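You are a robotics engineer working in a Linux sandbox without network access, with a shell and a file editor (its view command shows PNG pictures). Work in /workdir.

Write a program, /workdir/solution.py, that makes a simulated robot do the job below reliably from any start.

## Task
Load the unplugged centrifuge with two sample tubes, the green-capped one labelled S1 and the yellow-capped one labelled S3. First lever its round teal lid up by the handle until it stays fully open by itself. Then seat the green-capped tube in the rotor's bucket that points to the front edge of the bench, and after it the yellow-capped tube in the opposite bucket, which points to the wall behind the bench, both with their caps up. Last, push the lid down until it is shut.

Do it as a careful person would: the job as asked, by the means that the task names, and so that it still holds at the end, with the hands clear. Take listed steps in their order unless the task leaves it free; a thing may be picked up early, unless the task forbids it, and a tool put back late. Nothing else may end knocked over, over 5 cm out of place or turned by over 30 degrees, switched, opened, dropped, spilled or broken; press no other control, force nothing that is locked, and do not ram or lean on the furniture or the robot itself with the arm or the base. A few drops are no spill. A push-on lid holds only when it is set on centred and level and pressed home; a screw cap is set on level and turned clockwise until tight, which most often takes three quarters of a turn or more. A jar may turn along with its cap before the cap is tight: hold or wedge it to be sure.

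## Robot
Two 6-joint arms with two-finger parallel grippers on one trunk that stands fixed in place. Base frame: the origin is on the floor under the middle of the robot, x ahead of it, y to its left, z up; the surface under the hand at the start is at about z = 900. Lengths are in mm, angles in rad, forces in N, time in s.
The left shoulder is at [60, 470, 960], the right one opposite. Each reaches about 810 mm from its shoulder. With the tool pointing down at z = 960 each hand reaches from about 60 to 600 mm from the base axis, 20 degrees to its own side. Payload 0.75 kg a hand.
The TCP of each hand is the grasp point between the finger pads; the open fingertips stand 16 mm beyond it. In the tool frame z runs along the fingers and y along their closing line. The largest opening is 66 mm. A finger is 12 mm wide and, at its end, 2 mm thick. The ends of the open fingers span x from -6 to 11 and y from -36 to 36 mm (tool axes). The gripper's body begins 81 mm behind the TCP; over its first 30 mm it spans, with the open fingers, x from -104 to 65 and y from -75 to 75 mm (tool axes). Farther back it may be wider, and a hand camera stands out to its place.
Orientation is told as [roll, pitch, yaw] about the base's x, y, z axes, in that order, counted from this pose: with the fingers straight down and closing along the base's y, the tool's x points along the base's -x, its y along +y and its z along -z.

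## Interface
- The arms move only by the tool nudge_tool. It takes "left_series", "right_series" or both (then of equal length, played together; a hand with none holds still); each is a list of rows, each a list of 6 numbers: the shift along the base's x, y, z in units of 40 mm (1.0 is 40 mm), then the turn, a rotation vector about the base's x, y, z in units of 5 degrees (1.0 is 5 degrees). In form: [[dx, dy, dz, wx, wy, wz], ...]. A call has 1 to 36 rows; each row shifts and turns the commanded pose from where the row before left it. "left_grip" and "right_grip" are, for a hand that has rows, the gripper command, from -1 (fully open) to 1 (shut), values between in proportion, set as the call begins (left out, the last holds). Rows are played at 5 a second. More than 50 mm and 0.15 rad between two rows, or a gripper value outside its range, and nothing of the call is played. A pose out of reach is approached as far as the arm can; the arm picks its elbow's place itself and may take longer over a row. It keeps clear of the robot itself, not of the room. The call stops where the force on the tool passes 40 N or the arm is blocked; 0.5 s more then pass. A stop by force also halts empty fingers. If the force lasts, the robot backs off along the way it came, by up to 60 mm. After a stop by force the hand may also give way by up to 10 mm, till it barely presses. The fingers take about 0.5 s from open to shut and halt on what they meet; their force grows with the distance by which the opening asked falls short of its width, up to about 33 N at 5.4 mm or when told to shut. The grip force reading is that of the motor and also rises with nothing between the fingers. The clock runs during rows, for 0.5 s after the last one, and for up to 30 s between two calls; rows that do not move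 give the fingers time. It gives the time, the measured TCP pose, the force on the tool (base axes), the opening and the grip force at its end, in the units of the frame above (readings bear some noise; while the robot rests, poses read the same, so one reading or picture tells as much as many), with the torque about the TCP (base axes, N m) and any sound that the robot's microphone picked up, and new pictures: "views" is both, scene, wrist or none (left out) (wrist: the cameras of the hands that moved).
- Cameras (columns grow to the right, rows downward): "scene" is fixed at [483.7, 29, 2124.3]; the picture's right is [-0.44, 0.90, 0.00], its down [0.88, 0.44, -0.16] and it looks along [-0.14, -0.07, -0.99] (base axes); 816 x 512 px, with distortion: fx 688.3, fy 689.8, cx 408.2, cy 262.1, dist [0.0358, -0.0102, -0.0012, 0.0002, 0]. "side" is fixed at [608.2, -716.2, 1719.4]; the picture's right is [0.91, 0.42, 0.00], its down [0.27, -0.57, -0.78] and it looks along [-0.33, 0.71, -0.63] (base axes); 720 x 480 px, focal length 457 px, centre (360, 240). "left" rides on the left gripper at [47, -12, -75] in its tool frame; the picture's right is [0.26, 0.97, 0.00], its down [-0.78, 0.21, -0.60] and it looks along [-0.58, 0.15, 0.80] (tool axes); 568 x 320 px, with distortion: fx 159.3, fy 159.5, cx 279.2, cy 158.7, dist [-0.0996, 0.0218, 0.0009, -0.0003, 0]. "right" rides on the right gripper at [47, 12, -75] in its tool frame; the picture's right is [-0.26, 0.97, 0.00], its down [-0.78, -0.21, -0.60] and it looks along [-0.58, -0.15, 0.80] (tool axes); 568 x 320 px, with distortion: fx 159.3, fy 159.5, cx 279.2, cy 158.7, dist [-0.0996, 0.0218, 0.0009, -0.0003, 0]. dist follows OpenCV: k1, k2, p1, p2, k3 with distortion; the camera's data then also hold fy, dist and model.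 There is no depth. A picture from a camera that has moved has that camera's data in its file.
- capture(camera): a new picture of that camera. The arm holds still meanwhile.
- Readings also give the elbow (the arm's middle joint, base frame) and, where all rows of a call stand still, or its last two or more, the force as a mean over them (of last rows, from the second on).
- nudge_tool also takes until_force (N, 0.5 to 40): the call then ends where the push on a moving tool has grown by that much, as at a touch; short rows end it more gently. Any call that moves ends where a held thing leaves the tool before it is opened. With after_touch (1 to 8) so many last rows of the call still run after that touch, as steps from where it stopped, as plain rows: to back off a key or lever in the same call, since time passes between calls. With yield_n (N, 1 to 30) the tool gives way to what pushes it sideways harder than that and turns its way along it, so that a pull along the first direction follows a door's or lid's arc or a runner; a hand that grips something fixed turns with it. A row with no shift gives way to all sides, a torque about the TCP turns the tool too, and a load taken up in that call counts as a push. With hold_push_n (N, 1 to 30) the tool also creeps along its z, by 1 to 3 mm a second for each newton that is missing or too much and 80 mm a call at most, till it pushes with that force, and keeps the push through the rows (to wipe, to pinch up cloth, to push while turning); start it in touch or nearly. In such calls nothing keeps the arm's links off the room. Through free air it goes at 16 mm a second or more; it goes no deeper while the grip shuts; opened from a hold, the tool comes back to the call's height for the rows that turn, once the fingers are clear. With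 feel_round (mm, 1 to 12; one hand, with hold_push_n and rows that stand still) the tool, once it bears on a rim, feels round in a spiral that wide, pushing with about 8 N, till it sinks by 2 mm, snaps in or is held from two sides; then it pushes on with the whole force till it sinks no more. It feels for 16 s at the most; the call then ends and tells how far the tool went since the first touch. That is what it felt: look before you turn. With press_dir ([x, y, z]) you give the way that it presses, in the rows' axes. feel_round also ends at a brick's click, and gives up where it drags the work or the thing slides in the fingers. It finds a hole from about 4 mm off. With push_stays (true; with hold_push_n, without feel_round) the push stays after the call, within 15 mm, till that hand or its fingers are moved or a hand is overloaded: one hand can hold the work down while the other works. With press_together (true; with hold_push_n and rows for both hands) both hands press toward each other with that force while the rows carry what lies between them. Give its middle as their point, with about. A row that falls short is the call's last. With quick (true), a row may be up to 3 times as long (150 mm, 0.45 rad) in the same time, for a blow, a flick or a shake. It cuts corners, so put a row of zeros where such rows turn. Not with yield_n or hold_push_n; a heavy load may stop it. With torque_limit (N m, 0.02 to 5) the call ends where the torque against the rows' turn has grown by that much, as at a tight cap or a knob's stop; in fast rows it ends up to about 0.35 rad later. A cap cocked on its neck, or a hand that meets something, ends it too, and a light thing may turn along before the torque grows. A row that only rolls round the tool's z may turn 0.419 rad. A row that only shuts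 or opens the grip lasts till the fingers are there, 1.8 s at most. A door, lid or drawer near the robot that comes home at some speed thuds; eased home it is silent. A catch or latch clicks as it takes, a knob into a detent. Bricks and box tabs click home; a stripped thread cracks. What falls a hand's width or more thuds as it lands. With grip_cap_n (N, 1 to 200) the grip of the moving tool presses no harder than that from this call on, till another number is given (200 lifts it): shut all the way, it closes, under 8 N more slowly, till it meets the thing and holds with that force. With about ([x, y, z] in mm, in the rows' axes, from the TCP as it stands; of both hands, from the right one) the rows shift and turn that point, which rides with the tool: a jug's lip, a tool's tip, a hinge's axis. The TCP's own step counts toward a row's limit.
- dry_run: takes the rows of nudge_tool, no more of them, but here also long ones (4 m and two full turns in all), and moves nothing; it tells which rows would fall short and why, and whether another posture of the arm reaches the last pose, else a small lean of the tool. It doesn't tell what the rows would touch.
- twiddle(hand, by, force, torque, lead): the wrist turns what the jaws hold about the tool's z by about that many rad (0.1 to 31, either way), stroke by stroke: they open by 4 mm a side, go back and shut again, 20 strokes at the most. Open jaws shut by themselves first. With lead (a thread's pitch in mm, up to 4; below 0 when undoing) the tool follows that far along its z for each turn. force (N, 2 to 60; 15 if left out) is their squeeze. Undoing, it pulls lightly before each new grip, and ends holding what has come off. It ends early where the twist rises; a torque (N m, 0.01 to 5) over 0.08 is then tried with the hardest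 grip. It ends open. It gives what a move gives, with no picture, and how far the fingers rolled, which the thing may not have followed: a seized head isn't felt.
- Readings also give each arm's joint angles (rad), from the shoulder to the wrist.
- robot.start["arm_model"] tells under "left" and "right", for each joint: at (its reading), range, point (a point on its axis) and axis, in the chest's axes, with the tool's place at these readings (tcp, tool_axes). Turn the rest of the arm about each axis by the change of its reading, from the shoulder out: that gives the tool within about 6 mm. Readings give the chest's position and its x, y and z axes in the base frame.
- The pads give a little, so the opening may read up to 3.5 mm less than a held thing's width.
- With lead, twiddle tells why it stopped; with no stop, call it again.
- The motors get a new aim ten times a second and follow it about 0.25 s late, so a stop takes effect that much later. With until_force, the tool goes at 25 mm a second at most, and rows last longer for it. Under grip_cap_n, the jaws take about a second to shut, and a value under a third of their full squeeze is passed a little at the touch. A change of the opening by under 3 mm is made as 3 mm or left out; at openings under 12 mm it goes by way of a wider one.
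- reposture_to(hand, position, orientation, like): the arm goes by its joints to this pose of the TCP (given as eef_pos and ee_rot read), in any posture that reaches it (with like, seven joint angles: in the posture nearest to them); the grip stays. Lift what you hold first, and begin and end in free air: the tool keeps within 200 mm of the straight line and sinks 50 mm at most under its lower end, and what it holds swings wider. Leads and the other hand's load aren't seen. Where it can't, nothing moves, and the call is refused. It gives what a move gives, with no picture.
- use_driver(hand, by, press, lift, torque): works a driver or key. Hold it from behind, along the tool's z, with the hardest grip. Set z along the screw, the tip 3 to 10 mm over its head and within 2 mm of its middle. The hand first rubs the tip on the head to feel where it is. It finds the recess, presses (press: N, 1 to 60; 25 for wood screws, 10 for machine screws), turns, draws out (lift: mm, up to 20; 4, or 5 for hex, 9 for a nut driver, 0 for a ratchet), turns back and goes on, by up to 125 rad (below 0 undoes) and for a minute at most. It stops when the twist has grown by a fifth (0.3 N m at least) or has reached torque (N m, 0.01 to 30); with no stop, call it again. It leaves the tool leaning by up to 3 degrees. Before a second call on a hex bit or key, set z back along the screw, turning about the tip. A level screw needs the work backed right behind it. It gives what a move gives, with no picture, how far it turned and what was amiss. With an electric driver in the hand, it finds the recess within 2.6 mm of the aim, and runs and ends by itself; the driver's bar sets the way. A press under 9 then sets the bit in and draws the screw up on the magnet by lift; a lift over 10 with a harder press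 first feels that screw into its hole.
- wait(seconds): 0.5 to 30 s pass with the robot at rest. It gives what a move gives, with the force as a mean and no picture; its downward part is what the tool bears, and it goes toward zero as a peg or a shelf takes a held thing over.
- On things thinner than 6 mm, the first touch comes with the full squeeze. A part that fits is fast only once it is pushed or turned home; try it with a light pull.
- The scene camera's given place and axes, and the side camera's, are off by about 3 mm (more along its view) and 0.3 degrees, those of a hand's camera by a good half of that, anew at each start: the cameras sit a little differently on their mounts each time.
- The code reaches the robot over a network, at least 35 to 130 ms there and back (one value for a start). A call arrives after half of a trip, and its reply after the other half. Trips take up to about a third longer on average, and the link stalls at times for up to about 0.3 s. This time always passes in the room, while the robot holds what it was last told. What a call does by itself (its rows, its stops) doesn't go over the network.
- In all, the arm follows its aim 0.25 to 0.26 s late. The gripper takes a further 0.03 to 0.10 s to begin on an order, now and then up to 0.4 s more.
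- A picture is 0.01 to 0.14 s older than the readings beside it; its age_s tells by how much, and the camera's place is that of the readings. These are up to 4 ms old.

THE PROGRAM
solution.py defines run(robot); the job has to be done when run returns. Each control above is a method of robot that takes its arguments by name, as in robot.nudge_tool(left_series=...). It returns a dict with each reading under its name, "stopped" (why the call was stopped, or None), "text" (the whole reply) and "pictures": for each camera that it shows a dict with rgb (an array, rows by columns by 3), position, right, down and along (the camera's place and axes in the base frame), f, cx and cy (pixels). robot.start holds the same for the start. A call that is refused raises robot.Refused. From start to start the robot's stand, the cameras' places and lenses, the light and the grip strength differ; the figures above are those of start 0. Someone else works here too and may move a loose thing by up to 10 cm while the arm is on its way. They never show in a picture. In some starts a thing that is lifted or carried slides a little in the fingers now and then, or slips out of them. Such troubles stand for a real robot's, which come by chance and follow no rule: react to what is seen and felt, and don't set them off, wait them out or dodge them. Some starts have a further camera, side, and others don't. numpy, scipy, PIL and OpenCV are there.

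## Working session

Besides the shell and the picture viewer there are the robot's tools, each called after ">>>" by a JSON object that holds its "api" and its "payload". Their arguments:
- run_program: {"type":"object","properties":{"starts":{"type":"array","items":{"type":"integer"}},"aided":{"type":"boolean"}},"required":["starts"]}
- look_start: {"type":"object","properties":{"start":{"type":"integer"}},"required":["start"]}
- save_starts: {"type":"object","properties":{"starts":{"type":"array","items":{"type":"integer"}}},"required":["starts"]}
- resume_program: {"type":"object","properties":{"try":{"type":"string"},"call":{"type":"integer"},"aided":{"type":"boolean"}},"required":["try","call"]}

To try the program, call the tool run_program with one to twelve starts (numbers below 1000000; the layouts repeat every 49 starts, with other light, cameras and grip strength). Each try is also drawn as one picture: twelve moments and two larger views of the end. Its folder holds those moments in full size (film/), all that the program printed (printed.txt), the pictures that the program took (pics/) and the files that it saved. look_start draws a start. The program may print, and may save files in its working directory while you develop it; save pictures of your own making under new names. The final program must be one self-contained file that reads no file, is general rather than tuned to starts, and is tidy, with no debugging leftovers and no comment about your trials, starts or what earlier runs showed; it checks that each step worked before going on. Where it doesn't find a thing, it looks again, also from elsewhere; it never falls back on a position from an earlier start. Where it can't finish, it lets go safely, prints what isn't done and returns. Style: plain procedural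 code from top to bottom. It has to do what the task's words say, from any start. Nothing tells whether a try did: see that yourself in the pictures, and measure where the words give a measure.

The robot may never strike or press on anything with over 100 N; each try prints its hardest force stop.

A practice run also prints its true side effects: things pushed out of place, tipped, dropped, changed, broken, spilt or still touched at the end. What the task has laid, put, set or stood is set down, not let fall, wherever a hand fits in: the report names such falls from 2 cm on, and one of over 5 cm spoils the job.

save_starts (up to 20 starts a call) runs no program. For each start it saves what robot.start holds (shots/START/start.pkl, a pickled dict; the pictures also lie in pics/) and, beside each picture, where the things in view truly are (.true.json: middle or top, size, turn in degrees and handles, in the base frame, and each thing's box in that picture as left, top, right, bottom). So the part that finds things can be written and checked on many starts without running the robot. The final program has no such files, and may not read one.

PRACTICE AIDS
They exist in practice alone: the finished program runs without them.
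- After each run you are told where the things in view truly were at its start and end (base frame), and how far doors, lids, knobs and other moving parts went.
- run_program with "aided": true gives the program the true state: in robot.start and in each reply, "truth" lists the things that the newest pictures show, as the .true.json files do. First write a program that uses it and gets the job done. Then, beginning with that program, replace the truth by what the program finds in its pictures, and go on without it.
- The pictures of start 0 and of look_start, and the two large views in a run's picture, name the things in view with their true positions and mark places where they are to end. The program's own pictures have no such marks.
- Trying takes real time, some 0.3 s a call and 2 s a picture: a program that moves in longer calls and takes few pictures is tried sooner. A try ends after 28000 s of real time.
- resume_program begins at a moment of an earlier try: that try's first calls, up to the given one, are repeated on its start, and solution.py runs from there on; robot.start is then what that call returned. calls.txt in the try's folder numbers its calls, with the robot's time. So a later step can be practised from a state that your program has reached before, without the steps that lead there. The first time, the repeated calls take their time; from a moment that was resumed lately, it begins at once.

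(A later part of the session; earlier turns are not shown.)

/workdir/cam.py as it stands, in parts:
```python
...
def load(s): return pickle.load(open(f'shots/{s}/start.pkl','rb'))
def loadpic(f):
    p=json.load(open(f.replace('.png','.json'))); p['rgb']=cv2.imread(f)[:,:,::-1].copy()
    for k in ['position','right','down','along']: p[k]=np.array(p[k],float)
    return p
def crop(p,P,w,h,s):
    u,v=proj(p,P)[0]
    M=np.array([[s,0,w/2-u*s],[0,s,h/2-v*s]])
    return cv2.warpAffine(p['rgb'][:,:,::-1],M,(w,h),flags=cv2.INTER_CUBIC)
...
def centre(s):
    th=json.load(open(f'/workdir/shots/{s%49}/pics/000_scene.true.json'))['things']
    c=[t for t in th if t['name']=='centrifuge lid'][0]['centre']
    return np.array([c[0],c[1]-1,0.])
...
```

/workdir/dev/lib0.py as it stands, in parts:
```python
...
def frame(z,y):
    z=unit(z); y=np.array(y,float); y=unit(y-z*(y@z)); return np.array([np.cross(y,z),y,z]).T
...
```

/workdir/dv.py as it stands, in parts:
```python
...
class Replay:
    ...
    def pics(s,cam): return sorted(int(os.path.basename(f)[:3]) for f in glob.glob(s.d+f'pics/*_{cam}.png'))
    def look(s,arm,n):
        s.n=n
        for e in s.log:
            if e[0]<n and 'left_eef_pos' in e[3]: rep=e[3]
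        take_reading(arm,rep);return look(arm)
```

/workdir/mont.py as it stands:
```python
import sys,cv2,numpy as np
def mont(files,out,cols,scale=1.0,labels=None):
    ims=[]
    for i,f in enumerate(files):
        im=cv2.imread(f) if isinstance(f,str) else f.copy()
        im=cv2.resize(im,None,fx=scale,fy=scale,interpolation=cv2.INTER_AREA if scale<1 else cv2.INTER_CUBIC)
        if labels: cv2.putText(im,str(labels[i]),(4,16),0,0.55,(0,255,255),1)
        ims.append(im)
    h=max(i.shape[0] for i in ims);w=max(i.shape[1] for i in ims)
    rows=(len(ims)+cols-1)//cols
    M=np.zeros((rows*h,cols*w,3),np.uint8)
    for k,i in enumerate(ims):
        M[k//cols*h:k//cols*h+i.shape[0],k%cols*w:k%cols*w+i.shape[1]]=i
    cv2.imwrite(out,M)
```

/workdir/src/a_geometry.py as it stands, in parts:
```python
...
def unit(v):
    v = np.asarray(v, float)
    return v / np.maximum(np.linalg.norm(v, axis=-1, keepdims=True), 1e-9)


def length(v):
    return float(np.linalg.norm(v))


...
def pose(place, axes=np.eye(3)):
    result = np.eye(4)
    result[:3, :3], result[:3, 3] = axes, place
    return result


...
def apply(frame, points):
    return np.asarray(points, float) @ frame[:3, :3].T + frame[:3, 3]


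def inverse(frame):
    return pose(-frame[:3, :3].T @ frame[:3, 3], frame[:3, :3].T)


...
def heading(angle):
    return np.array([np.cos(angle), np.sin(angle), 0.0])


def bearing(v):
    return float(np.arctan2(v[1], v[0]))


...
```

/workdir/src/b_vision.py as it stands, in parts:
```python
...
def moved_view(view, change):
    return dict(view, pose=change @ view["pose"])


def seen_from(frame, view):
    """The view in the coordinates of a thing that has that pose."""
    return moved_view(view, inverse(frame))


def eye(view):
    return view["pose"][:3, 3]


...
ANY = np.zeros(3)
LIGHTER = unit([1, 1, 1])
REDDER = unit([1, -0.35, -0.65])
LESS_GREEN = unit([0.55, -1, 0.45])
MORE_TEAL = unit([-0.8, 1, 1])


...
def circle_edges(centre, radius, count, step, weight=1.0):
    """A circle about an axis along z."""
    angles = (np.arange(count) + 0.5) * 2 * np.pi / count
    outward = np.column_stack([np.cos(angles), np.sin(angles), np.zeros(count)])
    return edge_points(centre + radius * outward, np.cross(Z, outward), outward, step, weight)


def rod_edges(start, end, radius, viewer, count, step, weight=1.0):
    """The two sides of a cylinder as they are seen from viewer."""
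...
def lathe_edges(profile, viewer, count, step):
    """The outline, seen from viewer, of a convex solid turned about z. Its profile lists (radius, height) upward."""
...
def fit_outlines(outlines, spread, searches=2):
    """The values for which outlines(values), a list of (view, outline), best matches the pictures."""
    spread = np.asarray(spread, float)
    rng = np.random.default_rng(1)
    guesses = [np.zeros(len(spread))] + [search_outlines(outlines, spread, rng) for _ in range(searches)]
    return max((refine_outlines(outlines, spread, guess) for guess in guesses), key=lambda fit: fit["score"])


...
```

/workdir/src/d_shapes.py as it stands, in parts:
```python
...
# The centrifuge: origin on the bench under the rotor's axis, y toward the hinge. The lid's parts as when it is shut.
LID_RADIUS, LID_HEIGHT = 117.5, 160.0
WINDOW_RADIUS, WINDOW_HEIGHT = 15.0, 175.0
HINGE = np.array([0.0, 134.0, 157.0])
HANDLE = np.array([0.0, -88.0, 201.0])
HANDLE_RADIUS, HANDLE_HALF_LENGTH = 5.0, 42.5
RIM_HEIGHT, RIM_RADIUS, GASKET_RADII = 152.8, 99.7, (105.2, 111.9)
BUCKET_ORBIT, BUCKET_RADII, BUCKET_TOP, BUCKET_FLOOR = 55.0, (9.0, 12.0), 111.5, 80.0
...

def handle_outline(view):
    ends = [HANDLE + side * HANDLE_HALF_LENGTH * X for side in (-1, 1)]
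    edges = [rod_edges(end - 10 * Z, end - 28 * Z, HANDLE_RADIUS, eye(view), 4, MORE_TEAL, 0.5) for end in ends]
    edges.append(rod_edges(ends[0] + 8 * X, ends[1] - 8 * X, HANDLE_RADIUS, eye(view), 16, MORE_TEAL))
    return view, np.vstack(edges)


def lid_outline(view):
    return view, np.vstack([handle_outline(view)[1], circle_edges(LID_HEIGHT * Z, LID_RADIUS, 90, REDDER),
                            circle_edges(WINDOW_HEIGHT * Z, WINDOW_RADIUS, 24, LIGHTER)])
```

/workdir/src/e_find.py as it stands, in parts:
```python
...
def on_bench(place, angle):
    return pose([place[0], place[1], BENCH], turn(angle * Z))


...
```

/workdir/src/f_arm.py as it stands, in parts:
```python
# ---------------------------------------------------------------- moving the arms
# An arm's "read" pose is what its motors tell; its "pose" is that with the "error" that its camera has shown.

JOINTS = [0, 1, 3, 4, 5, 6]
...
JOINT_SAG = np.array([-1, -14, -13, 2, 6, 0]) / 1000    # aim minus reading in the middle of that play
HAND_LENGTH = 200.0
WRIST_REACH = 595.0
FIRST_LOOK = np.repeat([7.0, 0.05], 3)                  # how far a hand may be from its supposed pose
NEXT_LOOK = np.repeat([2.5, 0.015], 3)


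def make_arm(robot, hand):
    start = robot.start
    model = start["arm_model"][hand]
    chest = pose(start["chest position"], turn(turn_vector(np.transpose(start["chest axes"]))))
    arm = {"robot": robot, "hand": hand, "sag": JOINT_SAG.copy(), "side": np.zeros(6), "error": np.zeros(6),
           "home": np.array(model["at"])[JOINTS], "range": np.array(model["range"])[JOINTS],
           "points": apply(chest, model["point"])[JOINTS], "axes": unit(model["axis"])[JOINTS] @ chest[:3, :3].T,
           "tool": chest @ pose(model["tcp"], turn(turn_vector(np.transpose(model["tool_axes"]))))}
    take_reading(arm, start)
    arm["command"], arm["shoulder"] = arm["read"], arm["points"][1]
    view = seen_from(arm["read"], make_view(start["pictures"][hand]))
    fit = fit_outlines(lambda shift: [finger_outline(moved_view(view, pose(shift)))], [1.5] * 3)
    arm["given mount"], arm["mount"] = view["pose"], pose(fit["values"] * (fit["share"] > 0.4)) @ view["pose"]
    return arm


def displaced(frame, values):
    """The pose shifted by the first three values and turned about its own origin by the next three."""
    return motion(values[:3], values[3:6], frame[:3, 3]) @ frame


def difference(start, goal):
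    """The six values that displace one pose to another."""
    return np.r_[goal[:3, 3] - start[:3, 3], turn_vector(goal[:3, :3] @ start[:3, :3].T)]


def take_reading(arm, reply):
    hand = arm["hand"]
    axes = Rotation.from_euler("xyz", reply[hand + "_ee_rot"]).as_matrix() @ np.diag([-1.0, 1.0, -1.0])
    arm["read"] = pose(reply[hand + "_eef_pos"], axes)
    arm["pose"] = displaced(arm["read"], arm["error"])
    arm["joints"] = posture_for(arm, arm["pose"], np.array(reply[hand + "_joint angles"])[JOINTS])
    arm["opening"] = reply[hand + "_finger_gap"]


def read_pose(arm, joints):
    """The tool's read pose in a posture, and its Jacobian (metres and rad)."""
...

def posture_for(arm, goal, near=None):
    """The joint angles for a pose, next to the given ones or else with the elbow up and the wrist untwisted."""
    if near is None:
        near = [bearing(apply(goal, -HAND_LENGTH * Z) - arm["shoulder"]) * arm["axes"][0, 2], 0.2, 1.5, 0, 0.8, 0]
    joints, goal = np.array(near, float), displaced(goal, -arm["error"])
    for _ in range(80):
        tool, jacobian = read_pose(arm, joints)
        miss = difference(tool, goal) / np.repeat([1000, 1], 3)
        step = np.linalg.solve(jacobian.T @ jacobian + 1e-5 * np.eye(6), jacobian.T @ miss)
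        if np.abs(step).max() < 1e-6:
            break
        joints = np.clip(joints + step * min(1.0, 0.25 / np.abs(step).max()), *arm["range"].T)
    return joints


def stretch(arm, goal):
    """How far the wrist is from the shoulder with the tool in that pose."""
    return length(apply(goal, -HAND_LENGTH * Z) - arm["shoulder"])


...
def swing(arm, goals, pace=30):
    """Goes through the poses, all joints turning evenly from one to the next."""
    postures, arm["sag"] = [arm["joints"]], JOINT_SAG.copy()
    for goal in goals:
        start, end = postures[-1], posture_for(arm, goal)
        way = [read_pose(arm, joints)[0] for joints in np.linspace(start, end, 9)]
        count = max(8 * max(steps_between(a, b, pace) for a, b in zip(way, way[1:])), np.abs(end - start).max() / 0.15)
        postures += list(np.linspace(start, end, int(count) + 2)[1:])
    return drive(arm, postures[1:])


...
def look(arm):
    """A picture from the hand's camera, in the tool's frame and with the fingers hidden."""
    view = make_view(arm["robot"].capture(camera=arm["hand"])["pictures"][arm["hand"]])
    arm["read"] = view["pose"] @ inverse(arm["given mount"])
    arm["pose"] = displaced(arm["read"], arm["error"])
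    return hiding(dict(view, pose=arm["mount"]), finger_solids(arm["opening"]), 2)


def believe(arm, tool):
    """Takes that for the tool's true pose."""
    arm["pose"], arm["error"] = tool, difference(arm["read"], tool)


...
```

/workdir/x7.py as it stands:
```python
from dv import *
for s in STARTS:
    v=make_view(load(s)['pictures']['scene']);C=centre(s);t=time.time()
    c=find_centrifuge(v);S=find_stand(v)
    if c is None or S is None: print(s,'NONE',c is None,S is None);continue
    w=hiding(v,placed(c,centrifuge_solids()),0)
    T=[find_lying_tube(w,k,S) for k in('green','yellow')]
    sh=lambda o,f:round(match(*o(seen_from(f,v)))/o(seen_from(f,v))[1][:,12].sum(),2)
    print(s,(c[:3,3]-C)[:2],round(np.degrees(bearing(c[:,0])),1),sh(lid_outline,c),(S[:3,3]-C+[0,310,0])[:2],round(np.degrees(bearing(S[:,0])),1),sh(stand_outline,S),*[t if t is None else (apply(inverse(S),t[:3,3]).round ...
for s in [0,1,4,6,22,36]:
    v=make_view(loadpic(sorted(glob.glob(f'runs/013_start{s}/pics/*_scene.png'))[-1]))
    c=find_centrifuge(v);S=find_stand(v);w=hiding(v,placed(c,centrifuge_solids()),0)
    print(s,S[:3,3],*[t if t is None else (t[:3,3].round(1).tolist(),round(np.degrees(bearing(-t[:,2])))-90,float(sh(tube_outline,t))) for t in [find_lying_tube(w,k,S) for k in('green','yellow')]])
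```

View /workdir/m.png

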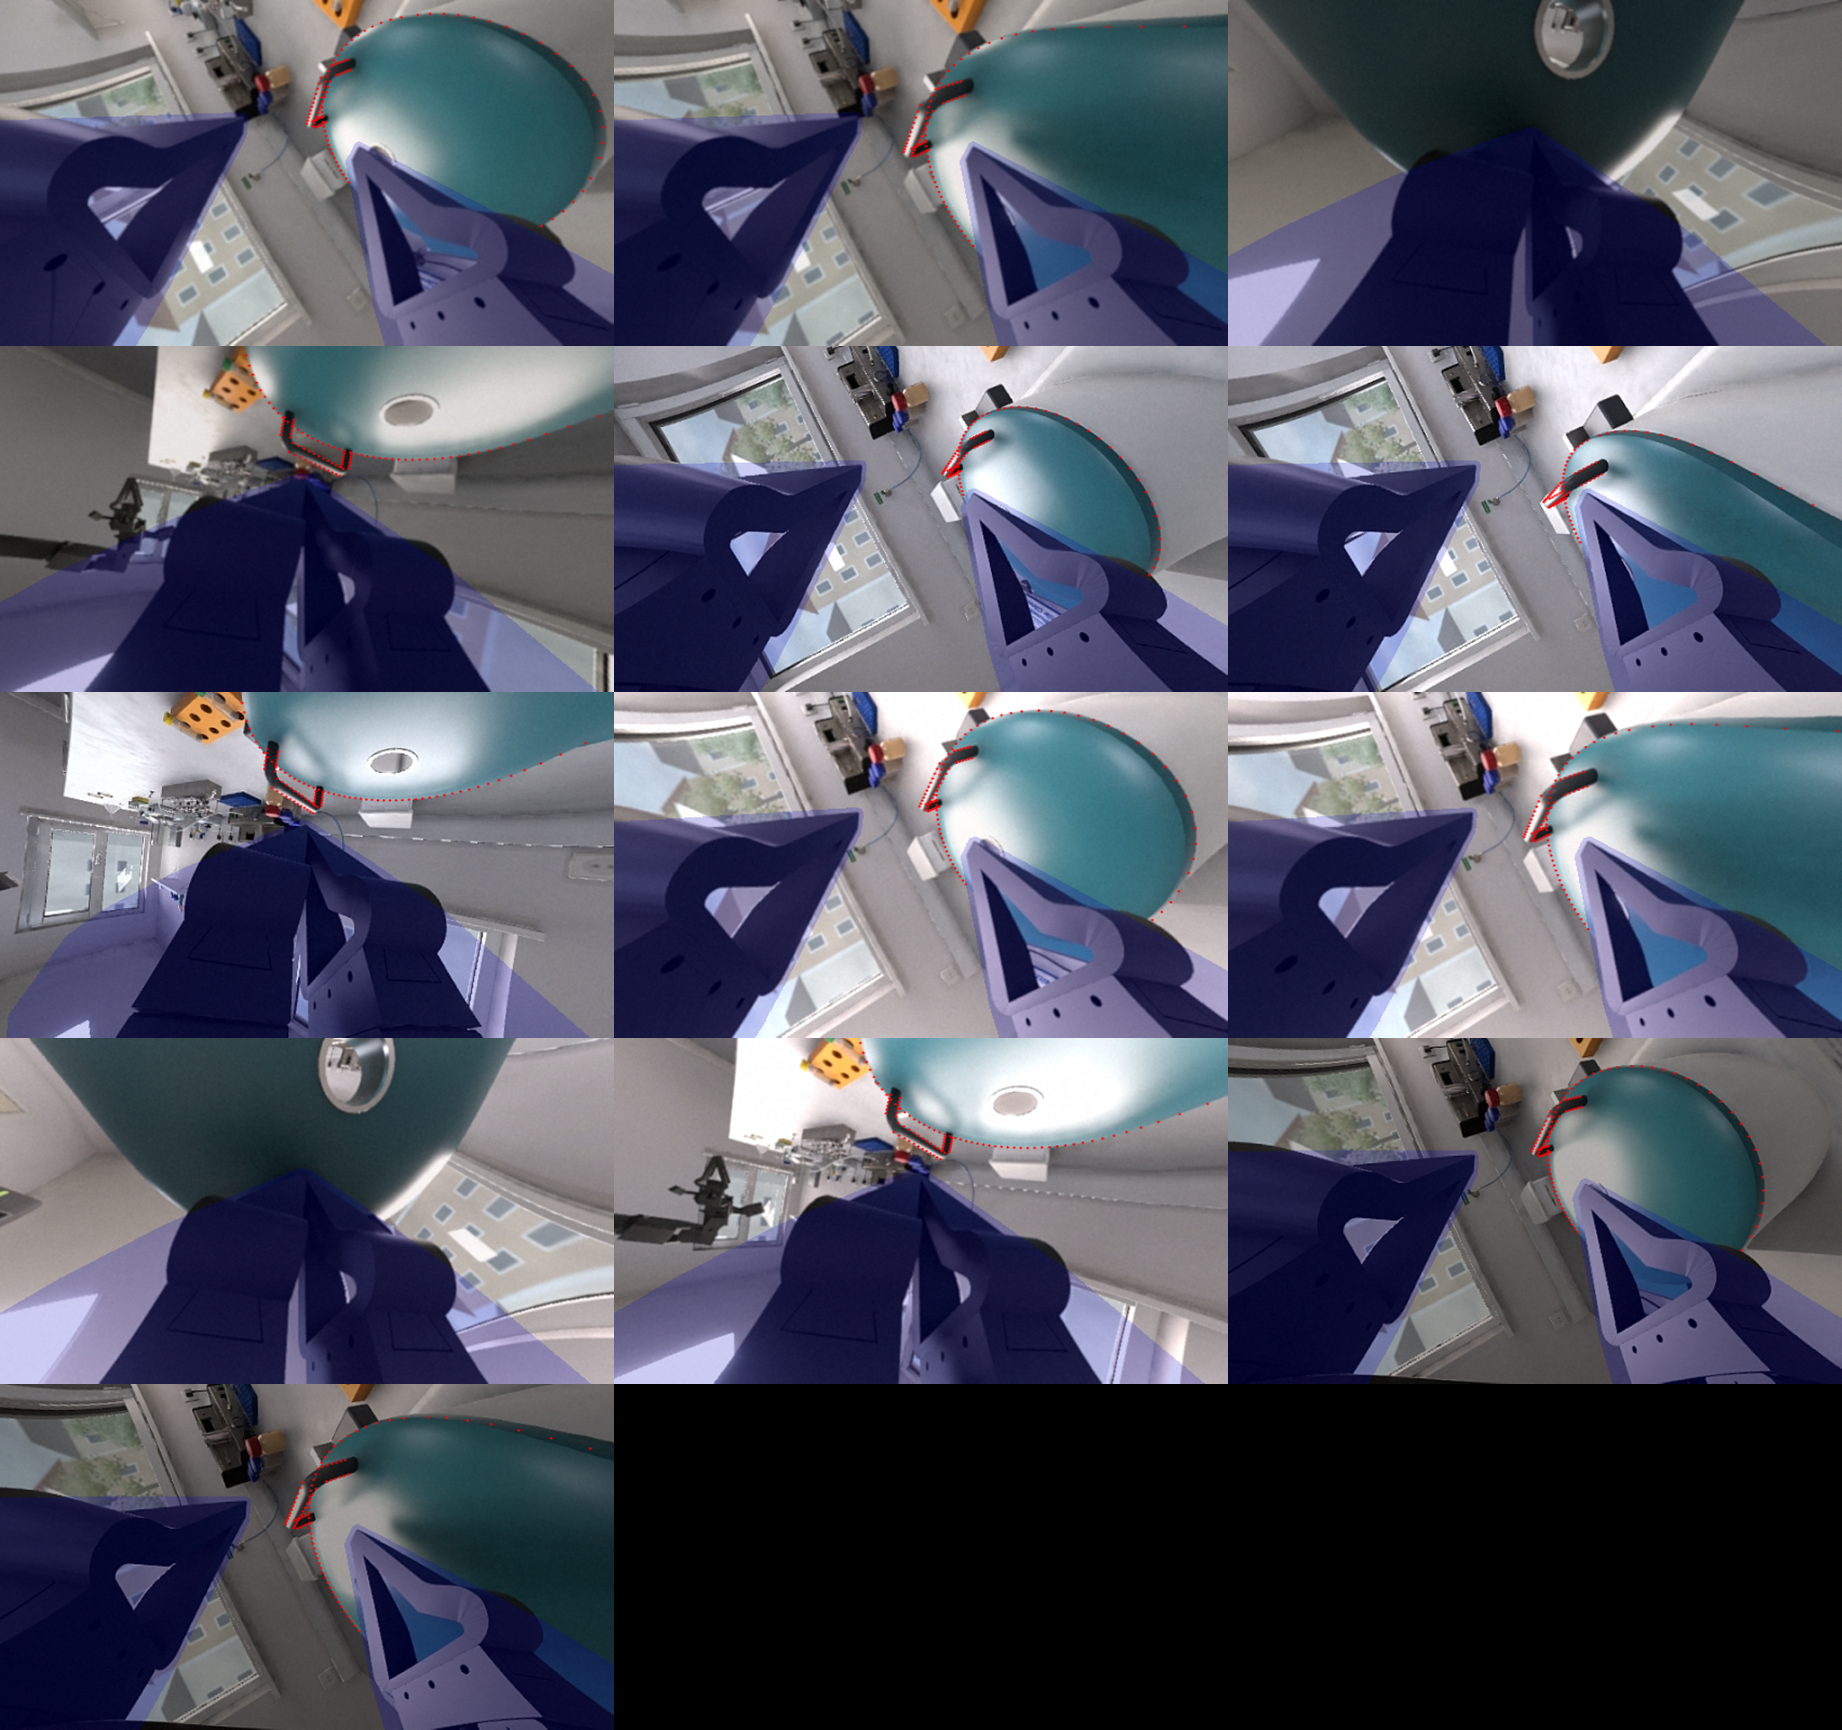

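```bash
cd /workdir && ls runs/014_start0/pics runs/014_start4/pics | grep scene.png; python -c "
from dv import *
print(load(0)['arm_model']['left']['range'])
from cam import crop
ims=[]
for s in(0,4):
    f=sorted(glob.glob(f'runs/014_start{s}/pics/*scene.png'))[-1]
    ims.append(crop(loadpic(f),centre(s)+[0,60,1050],852,640,2.2))
for n in('035','044'): ims.append(cv2.resize(cv2.imread(f'runs/011_start2/pics/{n}_left.png'),None,fx=1.5,fy=1.5))
mont(ims,'m.png',2)"
```

```text
000_scene.png
032_scene.png
000_scene.png
034_scene.png
[[-3.05433, 3.05433], [-1.81514, 1.22173], [0.0, 0.0], [0.03491, 3.10669], [-3.05433, 3.05433], [-1.8326, 2.19911], [-3.05433, 3.05433]]
```

View /workdir/m.png

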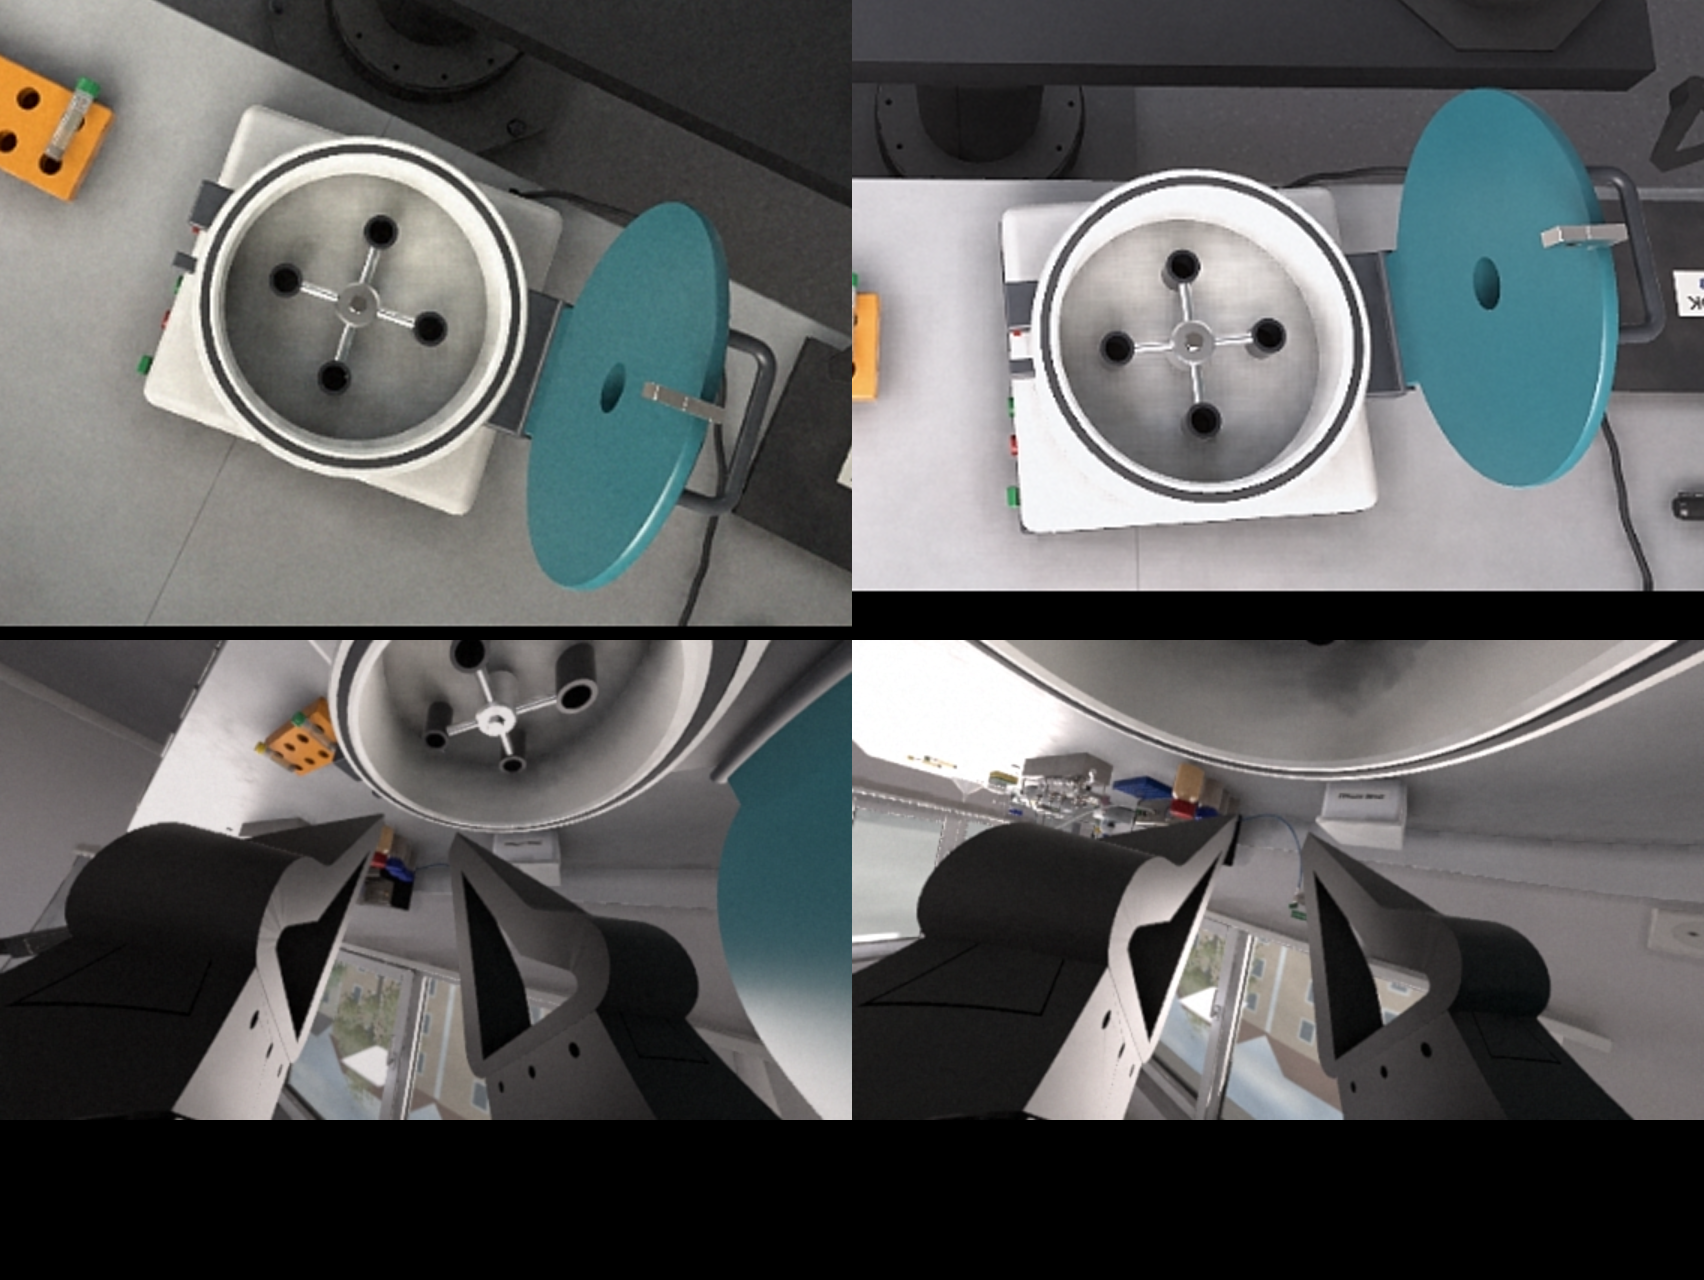

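```bash
cd /workdir && python - <<'E'
s=open('src/d_shapes.py').read()
s=s.replace('''LID_RADIUS, LID_HEIGHT = 117.5, 160.0
''','''LID_RADIUS, LID_HEIGHT = 118.0, 163.2
LID_PROFILE = [(LID_RADIUS, 157.0), (LID_RADIUS, LID_HEIGHT), (100.0, 168.0), (40.0, 174.0)]
''').replace("np.array([0.0, -88.0, 201.0])","np.array([0.0, -88.3, 201.0])").replace("= 5.0, 42.5","= 4.7, 44.5")
a=s.index('def handle_outline')
s=s[:a]+'''def handle_outline(view):
    viewer, ends = eye(view), [HANDLE + side * HANDLE_HALF_LENGTH * X for side in (-1, 1)]
    edges = np.vstack([rod_edges(end - 8 * Z, end - 26 * Z, HANDLE_RADIUS, viewer, 6, LIGHTER) for end in ends]
                      + [rod_edges(ends[0] + 8 * X, ends[1] - 8 * X, HANDLE_RADIUS, viewer, 14, ANY)])
    edges[:, 12] *= viewer[2] > LID_HEIGHT
    return view, edges


def lid_outline(view):
    window = circle_edges(WINDOW_HEIGHT * Z, WINDOW_RADIUS, 16, REDDER, eye(view)[2] > WINDOW_HEIGHT)
    return view, np.vstack([handle_outline(view)[1], lathe_edges(LID_PROFILE, eye(view), 90, REDDER), window])


def seen_over_rim(viewer, points):
    crossing = points + (viewer - points) * ((RIM_HEIGHT - points[:, 2:]) / (viewer[2] - points[:, 2:]))
    return (np.hypot(crossing[:, 0], crossing[:, 1]) < RIM_RADIUS - 2) | (points[:, 2] > RIM_HEIGHT)


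def chamber_outline(view):
    """The gasket and the four buckets, in the rotor's frame."""
    viewer, edges = eye(view), []
    for quarter in range(4):
        top = BUCKET_ORBIT * heading(quarter * np.pi / 2) + BUCKET_TOP * Z
        far_rim = circle_edges(top, BUCKET_RADII[1], 24, LIGHTER)
        far_rim[:, 12] = np.sum((viewer - far_rim[:, :3]) * far_rim[:, 6:9], axis=1) < 0.15 * length(viewer - top)
        edges += [far_rim, circle_edges(top, BUCKET_RADII[0], 20, LIGHTER),
                  rod_edges(top - 2 * Z, top - 25 * Z, BUCKET_RADII[1], viewer, 6, LIGHTER)]
    buckets = np.vstack(edges)
    buckets[:, 12] *= seen_over_rim(viewer, buckets[:, :3])
    return view, np.vstack([buckets, circle_edges(RIM_HEIGHT * Z, GASKET_RADII[0], 72, -LIGHTER),
                            circle_edges(RIM_HEIGHT * Z, GASKET_RADII[1], 72, LIGHTER)])
'''
open('src/d_shapes.py','w').write(s)
s=open('src/b_vision.py').read()
s=s.replace("MORE_TEAL = unit([-0.8, 1, 1])\n","")
open('src/b_vision.py','w').write(s)

s=open('src/f_arm.py').read()
s=s.replace('''# An arm's "read" pose is what its motors tell; its "pose" is that with the "error" that its camera has shown.''',
'''# An arm's "read" pose is what its motors tell. Its "pose" also has what the cameras have shown:
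# the "offsets" of its joints and the "error" that these leave over.''')
s=s.replace('''FIRST_LOOK = np.repeat([7.0, 0.05], 3)                  # how far a hand may be from its supposed pose
NEXT_LOOK = np.repeat([2.5, 0.015], 3)
''','''JOINT_DOUBT = np.radians([1.3, 0.7, 1.1, 3.5, 2.0, 4.5])    # how far a joint may be from its reading
POSE_DOUBT = np.repeat([2.0, 0.01], 3)
METRES = np.repeat([1000.0, 1.0], 3)
''')
s=s.replace('''"side": np.zeros(6), "error": np.zeros(6),
''','''"side": np.zeros(6),
           "offsets": np.zeros(6), "error": np.zeros(6), "doubt": 1.0,
''')
s=s.replace('''    arm["read"] = pose(reply[hand + "_eef_pos"], axes)
    arm["pose"] = displaced(arm["read"], arm["error"])
    arm["joints"] = posture_for(arm, arm["pose"], np.array(reply[hand + "_joint angles"])[JOINTS])
    arm["opening"] = reply[hand + "_finger_gap"]
''','''    arm["joints"], arm["opening"] = np.array(reply[hand + "_joint angles"])[JOINTS], reply[hand + "_finger_gap"]
    take_pose(arm, pose(reply[hand + "_eef_pos"], axes))


def take_pose(arm, read):
    arm["read"], arm["joints"] = read, posture_read_as(arm, read, arm["joints"])
    arm["pose"] = displaced(read_pose(arm, arm["joints"] + arm["offsets"])[0], arm["error"])
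''')
a=s.index('def posture_for');b=s.index('def stretch')
s=s[:a]+'''def posture_read_as(arm, read, joints):
    for _ in range(80):
        tool, jacobian = read_pose(arm, joints)
        step = np.linalg.solve(jacobian.T @ jacobian + 1e-5 * np.eye(6), jacobian.T @ (difference(tool, read) / METRES))
        if np.abs(step).max() < 1e-6:
            break
        joints = np.clip(joints + step * min(1.0, 0.25 / np.abs(step).max()), *arm["range"].T)
    return joints


def posture_for(arm, goal, near=None):
    """The joint readings for a pose, next to the given ones or else with the elbow up and the wrist untwisted."""
    if near is None:
        near = [bearing(apply(goal, -HAND_LENGTH * Z) - arm["shoulder"]) * arm["axes"][0, 2], 0.2, 1.5, 0, 0.8, 0]
    return posture_read_as(arm, displaced(goal, -arm["error"]), near + arm["offsets"]) - arm["offsets"]


'''+s[b:]
s=s.replace('''    arm["read"] = view["pose"] @ inverse(arm["given mount"])
    arm["pose"] = displaced(arm["read"], arm["error"])
''','''    take_pose(arm, view["pose"] @ inverse(arm["given mount"]))
''')
s=s.replace('''    postures, arm["sag"] = [arm["joints"]], JOINT_SAG.copy()
''','''    postures, arm["sag"], arm["doubt"] = [arm["joints"]], JOINT_SAG.copy(), max(arm["doubt"], 0.4)
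''')
a=s.index('def believe')
s=s[:a]+'''def error_sources(arm):
    """How the hand is displaced by each joint's doubt, and by the doubt that is left beyond these."""
    jacobian = read_pose(arm, arm["joints"] + arm["offsets"])[1]
    return np.hstack([METRES[:, None] * jacobian * JOINT_DOUBT, 2 * np.diag(POSE_DOUBT)])


def hand_spread(arm):
    """The matrix that makes six values of unit spread a likely displacement of the hand."""
    sources = arm["doubt"] * error_sources(arm)
    return np.linalg.cholesky(sources @ sources.T + np.diag(POSE_DOUBT ** 2))


def believe(arm, tool):
    """Takes that for the tool's true pose."""
    blame = np.linalg.pinv(error_sources(arm)) @ difference(arm["pose"], tool)
    arm["offsets"] = arm["offsets"] + JOINT_DOUBT * blame[:6]
    arm["error"] = difference(read_pose(arm, arm["joints"] + arm["offsets"])[0], tool)
    arm["pose"], arm["doubt"] = tool, 0.15


def locate_hand(arm, view, outline, thing, needed=0.3):
    """Corrects the hand's pose by a thing of known pose in its picture. Tells whether the thing was seen."""
    spread = hand_spread(arm)
    fit = fit_outlines(lambda values: [outline(seen_from(thing, moved_view(view, displaced(arm["pose"], spread @ values))))],
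                       np.ones(6), int(1 + 5 * arm["doubt"]))
    seen = fit["share"] > needed and fit["support"] > 15
    if seen:
        believe(arm, displaced(arm["pose"], spread @ fit["values"]))
    return seen
'''
open('src/f_arm.py','w').write(s)
E
cat > x10.py <<'E'
from dv import *
import dv,copy
rng=np.random.default_rng(0)
F=[];_f=dv.fit_outlines
def ff(*a):
    f=_f(*a);F.append(f);return f
dv.fit_outlines=ff
def trial(run,hand,n,outline,thing,N=12):
    R=Replay(run);A=make_arm(R,hand);v=R.look(A,n)
    locate_hand(A,v,outline,thing);locate_hand(A,v,outline,thing);T=A['pose'];out=[];f0=F[-1];t=time.time()
    for i in range(N):
        B=dict(A,doubt=1.0);B['pose']=displaced(T,hand_spread(B)@rng.normal(size=6)*1.2)
        locate_hand(B,v,outline,thing,0);d=difference(T,B['pose']);out.append('%.0f(%.2f)'%(length(d[:3]),F[-1]['share']))
    print(run,n,'%.2f'%f0['share'],np.degrees(A['offsets']),A['error'][:3],' '.join(out),'%.1fs'%((time.time()-t)/N))
for s in(0,1,4,36): trial(f'014_start{s}','left',3,lid_outline,on_bench(centre(s),0))
for s in(0,1,4,36):
    R=Replay(f'013_start{s}');trial(f'013_start{s}','right',R.pics('right')[1],stand_outline,on_bench(centre(s)-310*Y,0))
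E
python x10.py; python x7.py | tail -8
```

```text
014_start0 3 0.48 [-0.1  0.  -0.2 -0.   0.4 -6.1] [ 1.6 -0.3  1.3] 0(0.48) 1(0.47) 0(0.47) 0(0.47) 0(0.47) 0(0.48) 1(0.47) 1(0.47) 0(0.47) 2(0.46) 0(0.47) 1(0.47) 0.7s
014_start1 3 0.55 [ 2.2 -0.5 -0.5 -1.6 -0.9 -3.6] [-2.2 -1.   0.8] 1(0.56) 2(0.54) 17(0.36) 2(0.56) 1(0.56) 1(0.56) 1(0.55) 2(0.55) 1(0.56) 2(0.55) 3(0.55) 11(0.50) 0.7s
014_start4 3 0.50 [-0.8  0.1 -0.2  0.7  0.4 -1.3] [2.4 0.3 1. ] 0(0.49) 2(0.49) 0(0.50) 2(0.50) 2(0.49) 1(0.49) 0(0.50) 4(0.47) 0(0.49) 4(0.45) 0(0.50) 3(0.47) 0.7s
014_start36 3 0.62 [-0.9 -0.2 -0.4  1.9  0.5 -0.7] [1.9 0.4 1.7] 1(0.61) 1(0.61) 1(0.62) 2(0.59) 1(0.61) 0(0.62) 0(0.62) 3(0.57) 1(0.62) 0(0.62) 0(0.63) 1(0.61) 0.7s
013_start0 6 0.79 [-0.9 -0.1  0.   2.9  0.2 -0. ] [ 0.6 -1.5  0. ] 0(0.79) 0(0.79) 1(0.80) 0(0.79) 0(0.79) 0(0.79) 0(0.79) 0(0.79) 0(0.79) 0(0.79) 0(0.80) 0(0.79) 0.6s
013_start1 5 0.76 [ 0.4  0.   0.  -1.1  0.2 -1.7] [0.2 0.5 0.2] 38(0.55) 0(0.76) 0(0.76) 0(0.76) 0(0.75) 0(0.76) 0(0.75) 0(0.75) 0(0.75) 0(0.76) 1(0.75) 1(0.75) 0.5s
013_start4 6 0.78 [-0.9 -0.1 -0.   3.1 -0.  -1.6] [ 0.6 -1.5 -0.1] 1(0.78) 1(0.78) 0(0.78) 0(0.78) 0(0.78) 0(0.78) 0(0.78) 1(0.78) 0(0.78) 0(0.78) 0(0.78) 1(0.78) 0.5s
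013_start36 8 0.69 [ 0.3 -0.  -0.  -0.4 -0.1  1.1] [-0.3  0.3 -0.1] 0(0.70) 1(0.69) 1(0.69) 1(0.69) 1(0.70) 1(0.69) 0(0.69) 0(0.69) 1(0.69) 0(0.70) 0(0.69) 1(0.70) 0.6s
5001 [-0.5  3.2] -0.0 0.62 [-0.5  2.8] 0.1 0.9 ([-47.8, 60.1, 38.2], 0, 0.81) ([-47.5, -60.1, 38.2], 1, 0.71) 1.2
77777 [-3.8 -0.6] -0.3 0.65 [-4.8 -0.2] -0.0 0.87 ([-47.1, 59.8, 38.2], -1, 0.79) ([-47.7, -59.7, 38.2], 0, 0.71) 1.2
0 [ 489.8 -356.   900. ] ([339.0, -229.8, 908.2], -41, 0.65) ([401.0, -388.4, 938.2], -117, 0.64)
1 [ 586.4 -227.1  900. ] ([489.7, -182.6, 908.2], -41, 0.6) ([532.9, -337.5, 908.2], -122, 0.63)
4 [ 491.  -255.2  900. ] ([342.8, -133.2, 908.2], -36, 0.66) ([399.5, -297.9, 908.2], -119, 0.7)
6 [ 437.7 -272.1  900. ] ([334.0, -228.7, 908.2], -35, 0.63) ([393.3, -380.9, 908.2], -129, 0.53)
22 [ 575.6 -339.3  900. ] ([442.6, -224.6, 908.2], -39, 0.62) ([494.0, -364.9, 938.2], -128, 0.65)
36 [ 539.6 -243.   900. ] ([431.5, -229.8, 908.2], -39, 0.59) ([484.4, -387.5, 908.2], -123, 0.68)
```

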